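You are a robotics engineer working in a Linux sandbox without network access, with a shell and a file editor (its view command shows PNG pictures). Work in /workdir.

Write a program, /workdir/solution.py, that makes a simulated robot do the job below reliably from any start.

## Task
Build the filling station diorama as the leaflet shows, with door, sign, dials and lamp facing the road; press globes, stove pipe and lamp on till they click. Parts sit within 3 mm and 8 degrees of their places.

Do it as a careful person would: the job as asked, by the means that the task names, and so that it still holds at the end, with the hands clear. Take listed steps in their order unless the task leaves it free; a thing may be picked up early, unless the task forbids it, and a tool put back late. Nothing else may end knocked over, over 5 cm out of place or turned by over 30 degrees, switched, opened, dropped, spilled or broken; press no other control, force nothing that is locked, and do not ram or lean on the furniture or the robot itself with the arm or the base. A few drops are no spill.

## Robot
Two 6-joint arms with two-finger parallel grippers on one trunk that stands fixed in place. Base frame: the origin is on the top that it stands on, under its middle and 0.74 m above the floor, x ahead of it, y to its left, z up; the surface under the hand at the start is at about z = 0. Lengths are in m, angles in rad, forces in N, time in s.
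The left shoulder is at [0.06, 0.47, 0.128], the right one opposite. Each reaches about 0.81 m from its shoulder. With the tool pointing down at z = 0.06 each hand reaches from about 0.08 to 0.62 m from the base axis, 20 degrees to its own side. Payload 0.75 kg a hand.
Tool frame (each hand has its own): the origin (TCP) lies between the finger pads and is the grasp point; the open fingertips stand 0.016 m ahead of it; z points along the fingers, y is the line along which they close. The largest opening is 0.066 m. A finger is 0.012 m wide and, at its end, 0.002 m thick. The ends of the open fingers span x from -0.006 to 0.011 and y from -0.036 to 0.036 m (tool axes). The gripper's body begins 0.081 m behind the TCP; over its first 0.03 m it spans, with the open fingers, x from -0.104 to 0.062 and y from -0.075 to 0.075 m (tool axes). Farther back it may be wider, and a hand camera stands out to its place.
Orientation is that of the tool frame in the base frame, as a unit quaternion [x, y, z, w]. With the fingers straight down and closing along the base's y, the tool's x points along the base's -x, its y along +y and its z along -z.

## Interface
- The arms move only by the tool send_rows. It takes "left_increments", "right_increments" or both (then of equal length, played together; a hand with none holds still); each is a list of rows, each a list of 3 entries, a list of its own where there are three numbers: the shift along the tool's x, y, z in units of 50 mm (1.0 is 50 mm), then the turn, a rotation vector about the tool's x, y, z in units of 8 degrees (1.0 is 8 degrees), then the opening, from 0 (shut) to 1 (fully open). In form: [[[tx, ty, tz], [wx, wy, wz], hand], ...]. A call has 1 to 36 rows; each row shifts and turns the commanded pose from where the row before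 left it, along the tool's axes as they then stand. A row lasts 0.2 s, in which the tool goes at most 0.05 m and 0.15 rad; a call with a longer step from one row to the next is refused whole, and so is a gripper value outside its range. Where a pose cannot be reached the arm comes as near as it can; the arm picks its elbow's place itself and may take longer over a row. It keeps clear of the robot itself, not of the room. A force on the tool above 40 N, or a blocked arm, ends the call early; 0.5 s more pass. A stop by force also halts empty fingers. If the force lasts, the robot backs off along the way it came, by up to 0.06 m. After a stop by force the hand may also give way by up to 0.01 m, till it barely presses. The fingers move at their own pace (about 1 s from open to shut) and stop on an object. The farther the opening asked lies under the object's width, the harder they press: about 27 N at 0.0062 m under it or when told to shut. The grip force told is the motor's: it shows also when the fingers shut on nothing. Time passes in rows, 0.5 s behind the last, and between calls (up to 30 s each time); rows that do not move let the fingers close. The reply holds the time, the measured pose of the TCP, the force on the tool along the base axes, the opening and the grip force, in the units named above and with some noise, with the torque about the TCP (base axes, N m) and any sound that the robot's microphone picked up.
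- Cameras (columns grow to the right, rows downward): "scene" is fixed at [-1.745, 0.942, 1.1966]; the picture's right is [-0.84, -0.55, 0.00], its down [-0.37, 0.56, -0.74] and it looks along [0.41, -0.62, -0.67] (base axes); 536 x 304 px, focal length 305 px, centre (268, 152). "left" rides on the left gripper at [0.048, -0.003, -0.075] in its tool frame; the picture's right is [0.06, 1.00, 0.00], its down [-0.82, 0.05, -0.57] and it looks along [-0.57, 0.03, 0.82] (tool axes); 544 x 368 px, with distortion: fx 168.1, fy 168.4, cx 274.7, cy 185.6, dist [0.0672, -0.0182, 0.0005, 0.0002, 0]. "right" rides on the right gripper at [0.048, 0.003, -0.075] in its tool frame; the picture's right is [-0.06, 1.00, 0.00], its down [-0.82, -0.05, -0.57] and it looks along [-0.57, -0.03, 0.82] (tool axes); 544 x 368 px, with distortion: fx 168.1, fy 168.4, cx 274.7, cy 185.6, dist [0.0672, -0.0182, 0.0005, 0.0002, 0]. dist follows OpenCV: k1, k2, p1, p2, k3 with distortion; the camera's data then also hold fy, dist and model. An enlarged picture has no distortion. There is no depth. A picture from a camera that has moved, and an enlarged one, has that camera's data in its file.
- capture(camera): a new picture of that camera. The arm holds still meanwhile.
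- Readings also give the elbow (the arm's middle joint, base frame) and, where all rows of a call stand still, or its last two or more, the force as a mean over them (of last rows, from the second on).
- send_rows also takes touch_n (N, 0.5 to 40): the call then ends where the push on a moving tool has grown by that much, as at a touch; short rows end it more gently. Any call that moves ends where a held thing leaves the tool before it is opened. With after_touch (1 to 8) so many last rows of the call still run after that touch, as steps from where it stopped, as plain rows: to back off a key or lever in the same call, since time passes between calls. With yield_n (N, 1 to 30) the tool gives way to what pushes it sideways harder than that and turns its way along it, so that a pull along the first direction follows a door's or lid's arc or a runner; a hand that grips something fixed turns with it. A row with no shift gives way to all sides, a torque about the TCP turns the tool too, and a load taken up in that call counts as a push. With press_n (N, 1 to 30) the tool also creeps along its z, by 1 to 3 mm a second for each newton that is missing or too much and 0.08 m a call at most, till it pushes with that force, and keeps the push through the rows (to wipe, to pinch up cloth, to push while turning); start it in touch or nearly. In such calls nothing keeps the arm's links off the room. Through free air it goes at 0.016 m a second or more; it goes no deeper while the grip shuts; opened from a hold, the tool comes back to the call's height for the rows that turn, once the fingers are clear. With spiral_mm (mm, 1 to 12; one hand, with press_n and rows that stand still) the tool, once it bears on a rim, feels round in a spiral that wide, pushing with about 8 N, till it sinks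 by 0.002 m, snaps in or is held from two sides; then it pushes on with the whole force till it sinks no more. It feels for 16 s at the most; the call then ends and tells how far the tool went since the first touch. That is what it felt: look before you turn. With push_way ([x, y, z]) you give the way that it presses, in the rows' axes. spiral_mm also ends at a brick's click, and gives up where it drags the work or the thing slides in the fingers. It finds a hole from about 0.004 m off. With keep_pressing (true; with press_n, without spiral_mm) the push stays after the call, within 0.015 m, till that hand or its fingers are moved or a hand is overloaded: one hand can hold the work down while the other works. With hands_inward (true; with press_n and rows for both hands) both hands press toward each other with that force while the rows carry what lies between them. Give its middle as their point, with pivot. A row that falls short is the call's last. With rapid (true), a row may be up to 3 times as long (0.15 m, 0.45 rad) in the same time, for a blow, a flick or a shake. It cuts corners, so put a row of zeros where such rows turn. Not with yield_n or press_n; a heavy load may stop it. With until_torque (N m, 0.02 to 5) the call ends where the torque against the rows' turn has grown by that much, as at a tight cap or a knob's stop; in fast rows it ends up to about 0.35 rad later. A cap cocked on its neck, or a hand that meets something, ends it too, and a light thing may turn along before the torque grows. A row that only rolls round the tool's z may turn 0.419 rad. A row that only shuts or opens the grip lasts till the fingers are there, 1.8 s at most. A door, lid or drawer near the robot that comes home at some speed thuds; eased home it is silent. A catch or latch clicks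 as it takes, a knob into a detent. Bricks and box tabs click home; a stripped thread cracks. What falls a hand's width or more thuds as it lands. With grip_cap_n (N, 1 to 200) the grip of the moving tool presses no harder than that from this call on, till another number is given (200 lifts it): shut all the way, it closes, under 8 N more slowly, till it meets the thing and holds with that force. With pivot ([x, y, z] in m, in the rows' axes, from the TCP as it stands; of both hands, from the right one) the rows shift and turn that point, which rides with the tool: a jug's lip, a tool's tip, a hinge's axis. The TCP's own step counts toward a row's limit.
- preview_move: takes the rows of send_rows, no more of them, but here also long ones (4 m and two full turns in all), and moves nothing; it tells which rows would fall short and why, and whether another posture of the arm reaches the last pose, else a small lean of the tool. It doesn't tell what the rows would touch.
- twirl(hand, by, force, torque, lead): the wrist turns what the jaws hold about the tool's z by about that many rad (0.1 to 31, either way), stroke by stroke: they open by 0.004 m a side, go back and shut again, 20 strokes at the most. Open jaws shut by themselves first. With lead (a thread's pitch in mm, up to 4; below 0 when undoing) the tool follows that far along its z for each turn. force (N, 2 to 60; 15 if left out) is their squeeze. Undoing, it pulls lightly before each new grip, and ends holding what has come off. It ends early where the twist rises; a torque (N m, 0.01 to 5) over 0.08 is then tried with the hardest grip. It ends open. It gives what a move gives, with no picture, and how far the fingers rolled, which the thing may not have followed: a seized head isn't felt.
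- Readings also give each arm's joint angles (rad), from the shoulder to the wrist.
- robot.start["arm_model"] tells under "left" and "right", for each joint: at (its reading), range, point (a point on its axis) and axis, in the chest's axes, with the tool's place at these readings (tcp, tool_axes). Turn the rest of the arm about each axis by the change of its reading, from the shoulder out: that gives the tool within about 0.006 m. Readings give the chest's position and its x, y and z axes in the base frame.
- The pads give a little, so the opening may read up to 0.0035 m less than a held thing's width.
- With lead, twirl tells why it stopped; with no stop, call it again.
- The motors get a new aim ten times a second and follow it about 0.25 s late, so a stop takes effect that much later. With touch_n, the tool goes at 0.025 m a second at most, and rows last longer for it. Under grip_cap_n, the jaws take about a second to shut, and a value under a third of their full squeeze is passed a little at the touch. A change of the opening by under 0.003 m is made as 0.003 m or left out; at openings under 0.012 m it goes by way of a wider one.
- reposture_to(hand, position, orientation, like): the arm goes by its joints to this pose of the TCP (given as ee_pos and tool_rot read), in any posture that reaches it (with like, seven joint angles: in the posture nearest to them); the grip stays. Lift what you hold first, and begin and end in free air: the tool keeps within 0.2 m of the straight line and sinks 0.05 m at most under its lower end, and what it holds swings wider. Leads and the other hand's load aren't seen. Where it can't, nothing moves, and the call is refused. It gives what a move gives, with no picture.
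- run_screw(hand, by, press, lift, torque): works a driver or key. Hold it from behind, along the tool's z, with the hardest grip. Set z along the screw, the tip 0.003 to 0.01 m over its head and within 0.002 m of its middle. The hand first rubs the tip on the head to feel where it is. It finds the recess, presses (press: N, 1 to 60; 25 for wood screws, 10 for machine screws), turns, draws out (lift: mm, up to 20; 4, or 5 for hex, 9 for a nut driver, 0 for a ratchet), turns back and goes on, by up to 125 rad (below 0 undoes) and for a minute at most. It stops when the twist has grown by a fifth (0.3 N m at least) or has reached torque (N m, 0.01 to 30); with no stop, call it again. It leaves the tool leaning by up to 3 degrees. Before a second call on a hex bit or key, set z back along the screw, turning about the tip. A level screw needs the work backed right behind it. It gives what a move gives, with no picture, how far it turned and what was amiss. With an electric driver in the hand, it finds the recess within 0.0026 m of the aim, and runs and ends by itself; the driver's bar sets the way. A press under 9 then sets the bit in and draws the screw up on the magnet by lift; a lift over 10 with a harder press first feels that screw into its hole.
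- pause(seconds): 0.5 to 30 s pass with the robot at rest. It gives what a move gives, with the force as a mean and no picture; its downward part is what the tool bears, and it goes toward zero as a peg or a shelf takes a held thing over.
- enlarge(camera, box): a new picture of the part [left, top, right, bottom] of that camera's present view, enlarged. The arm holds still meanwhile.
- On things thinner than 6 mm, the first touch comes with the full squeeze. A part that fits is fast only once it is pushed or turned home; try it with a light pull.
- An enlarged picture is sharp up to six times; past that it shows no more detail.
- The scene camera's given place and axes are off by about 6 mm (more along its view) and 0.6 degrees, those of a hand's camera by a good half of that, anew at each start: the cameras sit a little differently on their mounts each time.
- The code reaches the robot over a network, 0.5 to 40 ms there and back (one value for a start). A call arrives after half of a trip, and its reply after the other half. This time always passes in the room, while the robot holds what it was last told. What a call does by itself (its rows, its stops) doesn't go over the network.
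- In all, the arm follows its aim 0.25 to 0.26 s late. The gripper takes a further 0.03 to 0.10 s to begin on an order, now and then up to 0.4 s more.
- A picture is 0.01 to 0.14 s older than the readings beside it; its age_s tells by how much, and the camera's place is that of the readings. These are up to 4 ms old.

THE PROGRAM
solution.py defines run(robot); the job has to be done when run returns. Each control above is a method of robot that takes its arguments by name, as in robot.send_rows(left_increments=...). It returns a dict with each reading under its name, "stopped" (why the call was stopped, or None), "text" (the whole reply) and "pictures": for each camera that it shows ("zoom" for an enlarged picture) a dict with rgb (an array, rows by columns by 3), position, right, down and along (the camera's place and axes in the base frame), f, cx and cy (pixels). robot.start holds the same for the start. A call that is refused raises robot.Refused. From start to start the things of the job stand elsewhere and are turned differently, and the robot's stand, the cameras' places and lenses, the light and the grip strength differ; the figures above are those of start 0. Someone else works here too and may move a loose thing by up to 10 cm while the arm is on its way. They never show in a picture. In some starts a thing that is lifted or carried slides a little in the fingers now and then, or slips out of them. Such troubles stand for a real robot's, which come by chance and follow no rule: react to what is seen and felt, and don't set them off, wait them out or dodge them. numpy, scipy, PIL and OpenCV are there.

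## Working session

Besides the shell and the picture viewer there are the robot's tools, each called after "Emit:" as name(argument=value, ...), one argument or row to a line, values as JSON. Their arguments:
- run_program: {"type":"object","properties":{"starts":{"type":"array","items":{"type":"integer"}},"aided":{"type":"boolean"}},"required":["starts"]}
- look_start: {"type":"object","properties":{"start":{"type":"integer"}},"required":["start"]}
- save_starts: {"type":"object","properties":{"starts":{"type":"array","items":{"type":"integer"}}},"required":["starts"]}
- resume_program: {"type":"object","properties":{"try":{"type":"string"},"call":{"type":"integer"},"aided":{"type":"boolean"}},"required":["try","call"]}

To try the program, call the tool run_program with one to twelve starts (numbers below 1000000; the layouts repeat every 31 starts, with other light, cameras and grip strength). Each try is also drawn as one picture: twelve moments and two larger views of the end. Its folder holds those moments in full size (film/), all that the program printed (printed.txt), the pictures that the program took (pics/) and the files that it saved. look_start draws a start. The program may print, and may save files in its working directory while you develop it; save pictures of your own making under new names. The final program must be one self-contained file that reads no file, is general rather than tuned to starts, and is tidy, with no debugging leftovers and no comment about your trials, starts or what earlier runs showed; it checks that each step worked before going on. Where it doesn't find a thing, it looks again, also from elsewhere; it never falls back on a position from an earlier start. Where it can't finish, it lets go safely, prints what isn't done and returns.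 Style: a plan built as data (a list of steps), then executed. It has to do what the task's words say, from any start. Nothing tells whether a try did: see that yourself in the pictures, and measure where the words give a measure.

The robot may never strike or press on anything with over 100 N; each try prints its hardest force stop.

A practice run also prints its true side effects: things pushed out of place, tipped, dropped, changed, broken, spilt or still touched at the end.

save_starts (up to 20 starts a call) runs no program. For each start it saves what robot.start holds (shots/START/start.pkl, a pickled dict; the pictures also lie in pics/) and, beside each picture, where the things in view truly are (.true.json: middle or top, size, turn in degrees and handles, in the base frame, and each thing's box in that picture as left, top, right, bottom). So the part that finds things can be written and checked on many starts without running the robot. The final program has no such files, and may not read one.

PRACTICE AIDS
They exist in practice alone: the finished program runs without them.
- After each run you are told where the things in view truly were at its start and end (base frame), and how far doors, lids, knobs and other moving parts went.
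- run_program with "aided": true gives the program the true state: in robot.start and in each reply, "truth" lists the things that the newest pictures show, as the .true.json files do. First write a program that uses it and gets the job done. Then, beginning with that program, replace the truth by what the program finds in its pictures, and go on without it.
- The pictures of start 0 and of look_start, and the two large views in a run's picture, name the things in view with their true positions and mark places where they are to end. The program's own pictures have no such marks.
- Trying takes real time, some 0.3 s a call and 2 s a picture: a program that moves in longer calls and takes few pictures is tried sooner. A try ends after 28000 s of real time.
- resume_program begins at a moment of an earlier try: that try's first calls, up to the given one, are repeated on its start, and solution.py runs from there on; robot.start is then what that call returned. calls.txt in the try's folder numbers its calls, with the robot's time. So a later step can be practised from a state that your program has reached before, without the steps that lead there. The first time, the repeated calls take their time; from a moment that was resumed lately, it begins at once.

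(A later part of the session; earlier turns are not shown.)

```bash
cd /workdir; ls; ls src; wc -l src/*
```

```text
an1.py
build.py
dev.py
exlib.py
fitdims.py
kin_test.py
lib.py
mont.py
pics
runs
shots
show.py
solution.py
src
start0
t1.py
t10.py
t2.py
t3.py
t4.py
t5.py
t6.py
t7.py
t8.py
t9.py
tab.py
v
00_head.py
05_paints.py
10_geom.py
20_models.py
25_kit.py
30_vision.py
35_detect.py
40_kin.py
   20 src/00_head.py
   36 src/05_paints.py
  212 src/10_geom.py
  172 src/20_models.py
   30 src/25_kit.py
  236 src/30_vision.py
  248 src/35_detect.py
   43 src/40_kin.py
  997 total
```

```bash
cd /workdir; cat src/00_head.py src/05_paints.py src/10_geom.py src/20_models.py src/25_kit.py
```

```text
"""Builds the filling station diorama with two arms and their hand cameras.

Every part is modelled as a few convex solids. The models are fitted to the edges in the hand
cameras' pictures: to find the parts, to measure how the arms truly stand, and to line a held part
up with its place. Grasps and regrasps are searched for with the arms' kinematics and a model of
the gripper. The job itself is the list PLAN at the end of the file.
"""
from dataclasses import dataclass, field
from functools import cached_property, lru_cache
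from itertools import product

import cv2
import numpy as np
from scipy.spatial.transform import Rotation

MM = 0.001
DEG = np.pi / 180
X, Y, Z = np.eye(3)
HANDS = ("left", "right")


# Colour under good light; how much darker and brighter it may look (log units); how far its
# saturation and its hue may stray; how much an edge of it is to be trusted.
PALETTE = {
    "table": ((200, 197, 187), 0.75, 0.25, 0.07, 0.06, 1.0),
    "mat": ((85, 114, 150), 0.9, 0.25, 0.12, 0.07, 1.0),
    "paving": ((180, 175, 162), 0.7, 0.25, 0.07, 0.06, 1.0),
    "road": ((88, 86, 88), 0.6, 0.3, 0.07, 0.06, 1.0),
    "floor": ((160, 112, 66), 0.9, 0.2, 0.14, 0.07, 1.0),
    "grass": ((104, 128, 56), 0.7, 0.3, 0.16, 0.12, 0.3),
    "hedge": ((85, 110, 60), 1.2, 0.2, 0.18, 0.09, 1.0),
    "walnut": ((115, 68, 44), 1.1, 0.3, 0.2, 0.08, 1.0),
    "wood": ((190, 150, 95), 1.2, 0.2, 0.16, 0.07, 1.0),
    "oak": ((205, 165, 92), 1.0, 0.2, 0.16, 0.07, 1.0),
    "cream": ((215, 205, 175), 1.3, 0.2, 0.1, 0.06, 1.0),
    "white": ((220, 217, 208), 1.1, 0.2, 0.08, 0.07, 1.0),
    "grey": ((160, 160, 158), 1.0, 0.3, 0.07, 0.07, 1.0),
    "brick": ((170, 85, 60), 1.1, 0.2, 0.22, 0.08, 1.0),
    "green": ((50, 125, 82), 1.2, 0.25, 0.22, 0.1, 1.0),
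    "glass": ((85, 120, 150), 1.1, 0.3, 0.16, 0.08, 1.0),
    "red": ((190, 40, 35), 1.0, 0.4, 0.35, 0.1, 1.0),
    "yellow": ((225, 175, 35), 1.0, 0.5, 0.4, 0.1, 1.0),
    "blue": ((30, 65, 160), 1.0, 0.4, 0.3, 0.1, 1.0),
    "black": ((48, 48, 50), 1.2, 0.45, 0.08, 0.08, 1.0),
    "hand": ((30, 30, 30), 1.2, 0.7, 0.1, 0.1, 1.0),
    "other": ((128, 128, 128), 3.0, 3.0, 3.0, 3.0, 0.0),
    "unknown": ((128, 128, 128), 3.0, 3.0, 3.0, 3.0, 0.8),
}
PAINTS = list(PALETTE)
PAINT_RGB = np.array([p[0] for p in PALETTE.values()], np.float32)
PAINT_TONE = np.log(PAINT_RGB + 14)
PAINT_HUE = PAINT_TONE - PAINT_TONE.mean(1, keepdims=True) + np.float32([1e-4, 0, -1e-4])
PAINT_HUE /= np.linalg.norm(PAINT_HUE, axis=1, keepdims=True)
PAINT_RANGE = np.array([p[1:5] for p in PALETTE.values()], np.float32)
PAINT_TRUST = np.array([p[5] for p in PALETTE.values()])
GROUND_PAINTS = [PAINTS.index(name) for name in ("table", "mat", "paving", "road")]

# ---------------------------------------------------------------- poses (4 x 4 matrices)

def frame(rot=None, pos=(0, 0, 0)):
    out = np.eye(4)
    if rot is not None:
        out[:3, :3] = rot
    out[:3, 3] = pos
    return out


def shift(x=0.0, y=0.0, z=0.0):
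    return frame(pos=(x, y, z))


def spin(vector):
    return cv2.Rodrigues(np.array(vector, float))[0]


def turn(axis, angle):
    return frame(spin(np.asarray(axis) * angle))


def rotvec(rot):
    return Rotation.from_matrix(rot[:3, :3]).as_rotvec()


def inv(pose):
    return frame(pose[:3, :3].T, -pose[:3, :3].T @ pose[:3, 3])


def apply(pose, points):
    return np.asarray(points) @ pose[:3, :3].T + pose[:3, 3]


def unit(v):
    return v / (np.linalg.norm(v, axis=-1, keepdims=True) + 1e-15)


def norm(v):
    return float(np.linalg.norm(v))


def nudge(step, about):
    """The motion that shifts the point `about` by step[:3] and turns by step[3:] around it."""
    rot = spin(step[3:])
    return frame(rot, about + step[:3] - rot @ about)


def gap(new, old, about):
    """The step for which nudge(step, about) @ old is new."""
    move = new @ inv(old)
    return np.r_[apply(move, about) - about, rotvec(move)]


def carry(offset):
    """Turns a small step about one point into the same step about a point `offset` from it."""
    out = np.eye(6)
    out[:3, 3:] = np.cross(np.eye(3), offset).T
    return out


def spread(metres, degrees):
    """Covariance of a step, from its standard deviations."""
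    return np.diag(np.r_[np.ones(3) * metres, np.ones(3) * degrees * DEG] ** 2)


# ---------------------------------------------------------------- convex solids and bodies

class Solid:
    """A convex solid spanned by a stack of rings (in mm), its edges rounded by `fillet`."""

    def __init__(self, rings, paint, fillet=0.0, crease=35.0, decal=False):
        v = np.asarray(rings, float) * MM
        nxt = np.roll(v, -1, axis=1)
        self.paint, self.fillet, self.decal = PAINTS.index(paint), fillet * MM, decal
        self.points = v.reshape(-1, 3)
        self.middle = self.points.mean(0)
        self.radius = np.linalg.norm(self.points - self.middle, axis=1).max() + 2 * self.fillet
        sides = unit(np.cross(nxt[1:] - v[:-1], v[1:] - nxt[:-1]))
        caps = unit(np.cross(v - v.mean(1, keepdims=True), nxt - v).sum(1))[[0, -1]] * [[-1], [1]]
        if caps[1] @ (v[-1].mean(0) - v[0].mean(0)) < 0:
            sides, caps = -sides, -caps
        bands = np.concatenate([np.broadcast_to(caps[0], v[:1].shape), sides,
                                np.broadcast_to(caps[1], v[:1].shape)])
        edges = [np.stack([v, nxt, bands[:-1], bands[1:]], 2).reshape(-1, 4, 3),
                 np.stack([v[:-1], v[1:], np.roll(sides, 1, axis=1), sides], 2).reshape(-1, 4, 3)]
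        self.edges = np.concatenate(edges)
        self.sharp = np.sum(self.edges[:, 2] * self.edges[:, 3], 1) < np.cos(crease * DEG)
        self.normals = np.concatenate([sides.reshape(-1, 3), caps])
        if fillet:
            bevels = unit(self.edges[self.sharp, 2] + self.edges[self.sharp, 3])
            self.normals = np.concatenate([self.normals, bevels])
        self.offsets = (self.normals @ self.points.T).max(1) + self.fillet
        if decal:
            self.edges = np.stack([v[1], nxt[1], bands[-1], bands[-1]], 1)
            self.sharp = np.ones(len(self.edges), bool)

    def depth(self, points):
        """How far points lie outside the solid (a lower bound; negative inside)."""
        return (points @ self.normals.T - self.offsets).max(-1)


class Model:
    def __init__(self, solids):
        self.solids = solids
        self.firm = [s for s in solids if not s.decal]
        self.edges = np.concatenate([s.edges for s in solids])
        self.sharp = np.concatenate([s.sharp for s in solids])
        self.fillet = np.concatenate([np.full(len(s.edges), s.fillet) for s in solids])
        self.flat = np.concatenate([np.full(len(s.edges), s.decal) for s in solids])
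        self.middles = np.array([s.middle for s in solids])
        self.radii = np.array([s.radius for s in solids])
        self.points = np.concatenate([s.points for s in self.firm])
        self.pad = np.concatenate([np.full(len(s.points), s.fillet) for s in self.firm])
        self.low = (self.points - self.pad[:, None]).min(0)
        self.high = (self.points + self.pad[:, None]).max(0)
        self.middle = (self.low + self.high) / 2
        self.radius = np.linalg.norm(self.points - self.middle, axis=1).max() + self.pad.max()


@dataclass(eq=False)
class Body:
    model: Model
    pose: np.ndarray

    @property
    def middle(self):
        return apply(self.pose, self.model.middle)


def cast(bodies, eye, rays):
    """For unit rays from one point: distance, paint, normal and body number of what each hits."""
    count = len(rays)
    dist, paint = np.full(count, 9.0), np.full(count, -1)
    normal, owner = np.zeros((count, 3)), np.full(count, -1)
    for number, body in enumerate(bodies):
        rot, model = body.pose[:3, :3], body.model
        start, ways = (eye - body.pose[:3, 3]) @ rot, rays @ rot
        towards = model.middle - start
        if towards @ towards > model.radius ** 2 and \
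                (ways @ towards).max(initial=0) ** 2 < towards @ towards - model.radius ** 2:
            continue
        towards = model.middles - start
        beyond = np.sum(towards ** 2, 1) - model.radii ** 2
        near = towards @ ways.T > np.where(beyond > 0, np.sqrt(np.abs(beyond)), -np.inf)[:, None]
        for k in np.flatnonzero(near.any(1)):
            solid, which = model.solids[k], np.flatnonzero(near[k])
            slope = ways[which] @ solid.normals.T + 1e-14
            reach = (solid.offsets - solid.normals @ start) / slope
            entry = np.where(slope < 0, reach, -np.inf)
            face = entry.argmax(1)
            first = entry[np.arange(len(which)), face]
            hit = (first > 0) & (first < np.where(slope > 0, reach, np.inf).min(1)) & (first < dist[which])
            which = which[hit]
            dist[which], paint[which], owner[which] = first[hit], solid.paint, number
            normal[which] = solid.normals[face[hit]] @ rot.T
    return dist, paint, normal, owner


def clearance(bodies, points, horizon=0.03):
    """For each point the distance to the nearest body, capped at `horizon`."""
    out = np.full(len(points), horizon)
    centre = points.mean(0)
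    extent = np.sqrt(np.sum((points - centre) ** 2, 1).max())
    for body in bodies:
        if norm(body.middle - centre) > extent + body.model.radius + horizon:
            continue
        local = (points - body.pose[:3, 3]) @ body.pose[:3, :3]
        close = np.flatnonzero(np.all((local > body.model.low - horizon) & (local < body.model.high + horizon), 1))
        if len(close):
            for solid in body.model.firm:
                out[close] = np.minimum(out[close], solid.depth(local[close]))
    return out


def box(x, y, z, paint, fillet=0.0):
    """A box between the given bounds (mm); a single number stands for plus and minus that."""
    (x0, x1), (y0, y1), (z0, z1) = (np.sort(np.ones(2) * b if np.ndim(b) else [-b, b]) + [fillet, -fillet]
                                    for b in (x, y, z))
    ring = [(x0, y0), (x1, y0), (x1, y1), (x0, y1)]
    return Solid([[(*p, h) for p in ring] for h in (z0, z1)], paint, fillet)


def lathe(profile, paint, at=(0, 0, 0), sides=24, rot=np.eye(3), crease=35.0):
    """A solid of revolution from (radius, height) pairs; with four sides a square prism."""
    angle = (np.arange(sides) + 0.5) * 2 * np.pi / sides
    scale = np.sqrt(2) if sides == 4 else 1.0
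    rings = [np.c_[scale * r * np.cos(angle), scale * r * np.sin(angle), np.full(sides, h)] for r, h in profile]
    return Solid(np.array(rings) @ rot.T + at, paint, crease=crease)


def rod(a, b, radius, paint):
    way = np.subtract(b, a)
    rot = Rotation.align_vectors([way], [Z])[0].as_matrix()
    return lathe([(radius, 0), (radius, norm(way))], paint, a, 12, rot, 100)


def decal(face, level, outline, paint, layer=1):
    """A painted patch on a face ("+z", "-y" ...) at that level; outline: two spans, or a polygon."""
    if len(outline) == 2:
        (a0, a1), (b0, b1) = (b if np.ndim(b) else (-b, b) for b in outline)
        outline = [(a0, b0), (a1, b0), (a1, b1), (a0, b1)]
    axis, lift = "xyz".index(face[1]), (0.01 if face[0] == "+" else -0.01) * layer
    return Solid([np.insert(np.array(outline, float), axis, h, axis=1) for h in (level, level + lift)],
                 paint, decal=True)


def disc(a, b, radius):
    angle = np.arange(24) * np.pi / 12
    return np.c_[a + radius * np.cos(angle), b + radius * np.sin(angle)]



# ---------------------------------------------------------------- the kit, in mm
# Each model stands on z = 0 and faces -y, the side of the road.

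def peg(x, y, z, radius, height, paint, nose=2.5, tip=0.55, sides=16):
    profile = [(radius, 0), (radius, height - nose), (radius * tip, height)]
    return lathe(profile, paint, (x, y, z), sides, crease=50)


def trough(x, y, z, length, width, wall, height, paint):
    """Four low walls round a slot of the given inner size."""
    a, b, up = length / 2, width / 2, (z, z + height)
    return [s for side in (-1, 1) for s in (
        box((x - a - wall, x + a + wall), (y + side * b, y + side * (b + wall)), up, paint),
        box((x + side * a, x + side * (a + wall)), (y - b, y + b), up, paint))]


def table_model():
    return Model([box((-400, 700), 900, (-30, 0), "table")])


def board_model():
    return Model([box(390, 150, (-9, -0.3), "wood"), decal("+z", -0.3, (389.7, 149.7), "mat", 30)])


def base_model():
    top, tall, core, lip, slot = 16.14§, 75.65§, 4.92§, 8.95§, 2.97§
    cx, cy, sx, sy = -65.11§, 41.31§, 50.08§, 31.04§
    ex, ey = 138.27§, 88.62§
    solids = [box(140, 90, (0, top), "walnut", 1.5), decal("+z", top, (ex, ey), "paving"),
              decal("+z", top, (ex, (-ey, -70.37§)), "road", 2),
              decal("+z", top, ((-113.40§, -16.58§), (10.74§, 72.44§)), "floor", 2),
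              decal("+z", top, ((-1.16§, ex), (27.67§, ey)), "grass", 2)]
    up, low = (top, top + tall), (top, top + 74.61§)
    pr, ph, pn, pt = 2.50§, 7.10§, 1.54§, 0.50§
    for a, b in product((-1, 1), repeat=2):
        x, y = cx + a * sx, cy + b * sy
        solids += [box((x - core, x + core), (y - core, y + core), up, "cream"), peg(x, y, up[1], pr, ph, "cream", pn, pt)]
        for side in (-1, 1):
            solids += [box((x - a * core, x - a * lip), (y + side * slot, y + side * core), low, "cream"),
                       box((x + side * slot, x + side * core), (y - b * core, y - b * lip), low, "cream")]
    x, y, d, r, h, n, t = -65.05§, 44.11§, 12.99§, 2.29§, 7.94§, 1.57§, 0.59§
    solids += [peg(x + s * d, y, top, r, h, "white", n, t) for s in (-1, 1)]
    x, y, d, r, h, n, t = 55.07§, -45.86§, 44.14§, 2.97§, 7.82§, 2.43§, 0.63§
    solids += [peg(x + s * d, y, top, r, h, "white", n, t) for s in (-1, 1)]
    solids += [peg(31.95§, 46.20§, top, 3.91§, 7.93§, "white", 1.92§, 0.75§), peg(118.01§, 21.72§, top, 2.38§, 8.88§, "white", 0.75§, 0.75§)]
    return Model(solids + trough(80.10§, 75.37§, top, 77.88§, 5.37§, 1.73§, 8.90§, "hedge"))


def finger_model():
    """One finger in the tool's frame, shut."""
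    rings = []
    for back, y1 in ((0, 1.44), (42, 21.2), (70, 29)):
        x0, x1, y0 = -1.1 - 0.39 * back, 8.9 + 0.19 * back, -0.2 + 0.11 * back
        rings.append([(x, y, 15 - back) for x, y in ((x0, y0), (x1, y0), (x1, y1), (x0, y1))])
    knuckle = lathe([(10.2, 6.5), (10.2, 30)], "other", (18.2, 0, -50.5), 12, spin(-X * np.pi / 2))
    return Model([Solid(rings, "hand"), knuckle, box((-29, 23), (6, 34), (-77, -45), "other")])


def slab(length, height, paint, fillet):
    return box(length / 2, 2.5, (0, height), paint, fillet)


def back_model():
    return Model([slab(89.07§, 75.98§, "brick", 1.0)])


def side_model():
    w, z0, z1, rim, bar = 13.95§, 32.55§, 60.54§, 2.27§, 1.00§
    solids = [slab(51.08§, 76.09§, "brick", 1.0)]
    for face, level in (("-y", -2.5), ("+y", 2.5)):
        solids.append(decal(face, level, (w, (z0, z1)), "white"))
        middle = (z0 + z1) / 2
        solids += [decal(face, level, ((a * bar, a * (w - rim)), span), "glass", 2)
                   for a in (-1, 1) for span in ((z0 + rim, middle - bar), (middle + bar, z1 - rim))]
    return Model(solids)


def front_model():
    w, sill, head, x0, x1 = 44.48§, 23.54§, 60.18§, -35.22§, 9.18§
    spans = [(w, (0, sill)), (w, (head, 75.89§)), ((-w, x0), (sill, head)), ((x1, w), (sill, head)),
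             ((-14.96§, -12.51§), (sill, head))]
    return Model([box(x, 2.5, z, "green") for x, z in spans]
                 + [decal("-y", -2.5, ((13.43§, 36.79§), (1.70§, 58.29§)), "white"),
                    decal("-y", -2.5, ((17.31§, 32.79§), (31.36§, 53.60§)), "glass", 2),
                    decal("-y", -2.5, (39.20§, (63.36§, 72.77§)), "white"),
                    decal("-y", -2.5, (37.10§, (66.97§, 69.34§)), "red", 2)])


def sign_model():
    return Model([slab(72, 30, "grey", 1.0), decal("-y", -2.5, (35.05§, (9.69§, 29.48§)), "red"),
                  decal("-y", -2.5, (33.44§, (10.99§, 27.45§)), "white", 2)])


def fence_model():
    w, half, top, sill = 37.98§, 2.95§, 39.90§, 12.11§
    pickets = [box((x - half, x + half), 2.45, (sill - 1, top), "white", 0.8) for x in np.linspace(half - w, w - half, 8)]
    return Model(pickets + [box(w, 2.5, (0, sill), "white", 0.8), box(w, 2.5, (28.14§, 34.03§), "white", 0.5)])


def counter_model():
    z, r, d = 28.53§, 2.80§, 13
    return Model([box(21.96§, 8.97§, (0, z), "walnut", 0.5), box(23.01§, 10.08§, (z, 30.32§), "oak", 0.5)]
                 + [decal("-z", 0, disc(s * d, 0, r), "black") for s in (-1, 1)])


def roof_model():
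    top = 9.14§
    x, y, a, b, h = -9.07§, 11.14§, 16.93§, 12.93§, 22.00§
    c, d, e = 0.70§, 14.43§, 10.41§
    return Model([box(60.06§, 40.78§, (0, top), "cream", 0.6), decal("+z", top, (57.98§, 38.90§), "road"),
                  box((x - a, x + a), (y - b, y + b), (top, h), "cream", 0.8),
                  peg(40.04§, 20.06§, top, 2.42§, 7.92§, "cream", 1.75§, 0.56§)]
                 + [decal("+z", h, ((x + s * c, x + s * d), (y - e, y + e)), "glass") for s in (-1, 1)]
                 + trough(-0.06§, -30.83§, top, 72.97§, 5.84§, 2.44§, 7.69§, "cream"))


def island_model():
    top, d, r, h, n, t = 10.76§, 23.04§, 3.99§, 9.20§, 2.21§, 0.71§
    first, width, pitch, z0, z1 = -53.20§, 13.08§, 21.34§, 1.95§, 9.18§
    return Model([box(54.95§, 14.87§, (0, top), "white", 1.5)] + [peg(s * d, 0, top, r, h, "white", n, t, 4) for s in (-1, 1)]
                 + [decal(face, 15 * s, ((-s * x, -s * (x + width)), (z0, z1)), "black")
                    for face, s in (("-y", -1), ("+y", 1)) for x in first + pitch * np.arange(5)])


def pump_model(paint):
    w, d, top, zc = 10.93§, 8.39§, 53.78§, 41.60§
    hose = [(w, -3.18§, 37.92§), (w, -3.29§, 24.38§), (w, 0.09§, 15.68§), (w, 2.84§, 28.59§), (w, 2.85§, 44.95§)]
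    lw = 7.54§
    return Model([box(w, d, (0, top), paint, 1.2), peg(0, 0, top, 2.47§, 6.91§, paint, 1.45§, 0.50§),
                  decal("-y", -d, disc(0, zc, 8.50§), "black"), decal("-y", -d, disc(0, zc, 7.58§), "white", 2),
                  decal("-y", -d, (lw, (7.47§, 27.73§)), "white"), decal("-y", -d, (lw, (15.57§, 20.64§)), "black", 2),
                  decal("-z", 0, (4, 4), "black")]
                 + [rod(a, b, 1.1, "black") for a, b in zip(hose, hose[1:])])


def drum_model():
    r, rib = 11.98§, 12.07§
    return Model([lathe([(r, 0), (r, 32.49§)], "blue"), decal("-z", 0, disc(0, 0, 4.5), "black")]
                 + [lathe([(rib, z), (rib, z + 1)], "blue") for z in (0.11§, 10.93§, 21.02§, 31.30§)])


def pipe_model():
    socket, shaft, cap, z0, z1 = 7§, 5.5§, 8.5§, 30§, 12§
    return Model([lathe([(socket, 0), (socket, 10§), (shaft, z1)], "black", crease=60),
                  lathe([(shaft, z1), (shaft, z0)], "black"),
                  lathe([(cap, z0), (cap, 32§), (1.5§, 37§)], "black")])


def lamp_model():
    foot, stem, pole, z0, z1, z2 = 9§, 7.5§, 3§, 14§, 42§, 94§
    reach, top, z3, z4 = -20§, 104§, 95§, 89§
    arm = [(0, 0, z2), (0, 0, 100§), (0, -4§, top), (0, -16§, 103§), (0, reach, 100§), (0, reach, z3)]
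    return Model([lathe([(foot, 0), (foot, 11§), (stem, z0)], "green", crease=60),
                  lathe([(stem, z0), (stem, 38§), (pole, z1)], "green", crease=60),
                  lathe([(pole, z1), (pole, z2)], "green", sides=16),
                  lathe([(8§, z4), (8§, 89§), (2.5§, z3)], "green", (0, reach, 0)),
                  lathe([(1.5§, 85§), (3.5§, 86.5§), (4§, z4)], "white", (0, reach, 0), 12),
                  decal("-z", 0, disc(0, 0, 3.5§), "black")]
                 + [rod(a, b, 2.0, "green") for a, b in zip(arm, arm[1:])])


def globe_model():
    neck, z = 7§, 9§
    ball = [(neck, z), (9§, 13§), (10§, 17§), (9.3§, 21§), (7§, 24.5§), (3.5§, 26.5§), (0.3, 27§)]
    return Model([lathe([(6.8§, 0), (neck, z)], "white"), lathe(ball, "white", crease=80),
                  decal("-z", 0, disc(0, 0, 2.8§), "black")])


def rack_model(length):
    return Model([box(length / 2, (s * 3§, s * 8§), (0, 10§), "wood", 0.5) for s in (-1, 1)])


BALL_RADIUS, BALL_HEIGHT = 10 * MM, 17 * MM
UPRIGHT, UPSIDE_DOWN = np.eye(3), spin(X * np.pi)
ON_FACE, ON_BACK, ON_LEFT, ON_RIGHT = (spin(axis * np.pi / 2) for axis in (X, -X, -Y, Y))


@dataclass(eq=False)
class Kind:
    """What is known of a part beforehand. `turns`: in how many ways round it fits (0: any)."""
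    model: Model
    rests: list
    turns: int
    ball: bool = False

    def __post_init__(self):
        self.rests = np.array(self.rests)


KINDS = {
    "counter": Kind(counter_model(), [UPRIGHT, ON_FACE, ON_LEFT, UPSIDE_DOWN], 2),
    "roof": Kind(roof_model(), [UPRIGHT], 1),
    "island": Kind(island_model(), [UPRIGHT], 2),
    "red pump": Kind(pump_model("red"), [UPRIGHT, ON_FACE, ON_BACK, ON_LEFT, ON_RIGHT], 1),
    "yellow pump": Kind(pump_model("yellow"), [UPRIGHT, ON_FACE, ON_BACK, ON_LEFT, ON_RIGHT], 1),
    "drum": Kind(drum_model(), [UPRIGHT, ON_FACE], 0),
    "pipe": Kind(pipe_model(), [UPRIGHT, ON_FACE], 0),
    "lamp": Kind(lamp_model(), [UPRIGHT, ON_LEFT, ON_RIGHT], 1),
    "globe": Kind(globe_model(), [UPRIGHT, spin(X * 80 * DEG), UPSIDE_DOWN], 0, ball=True),
}
```

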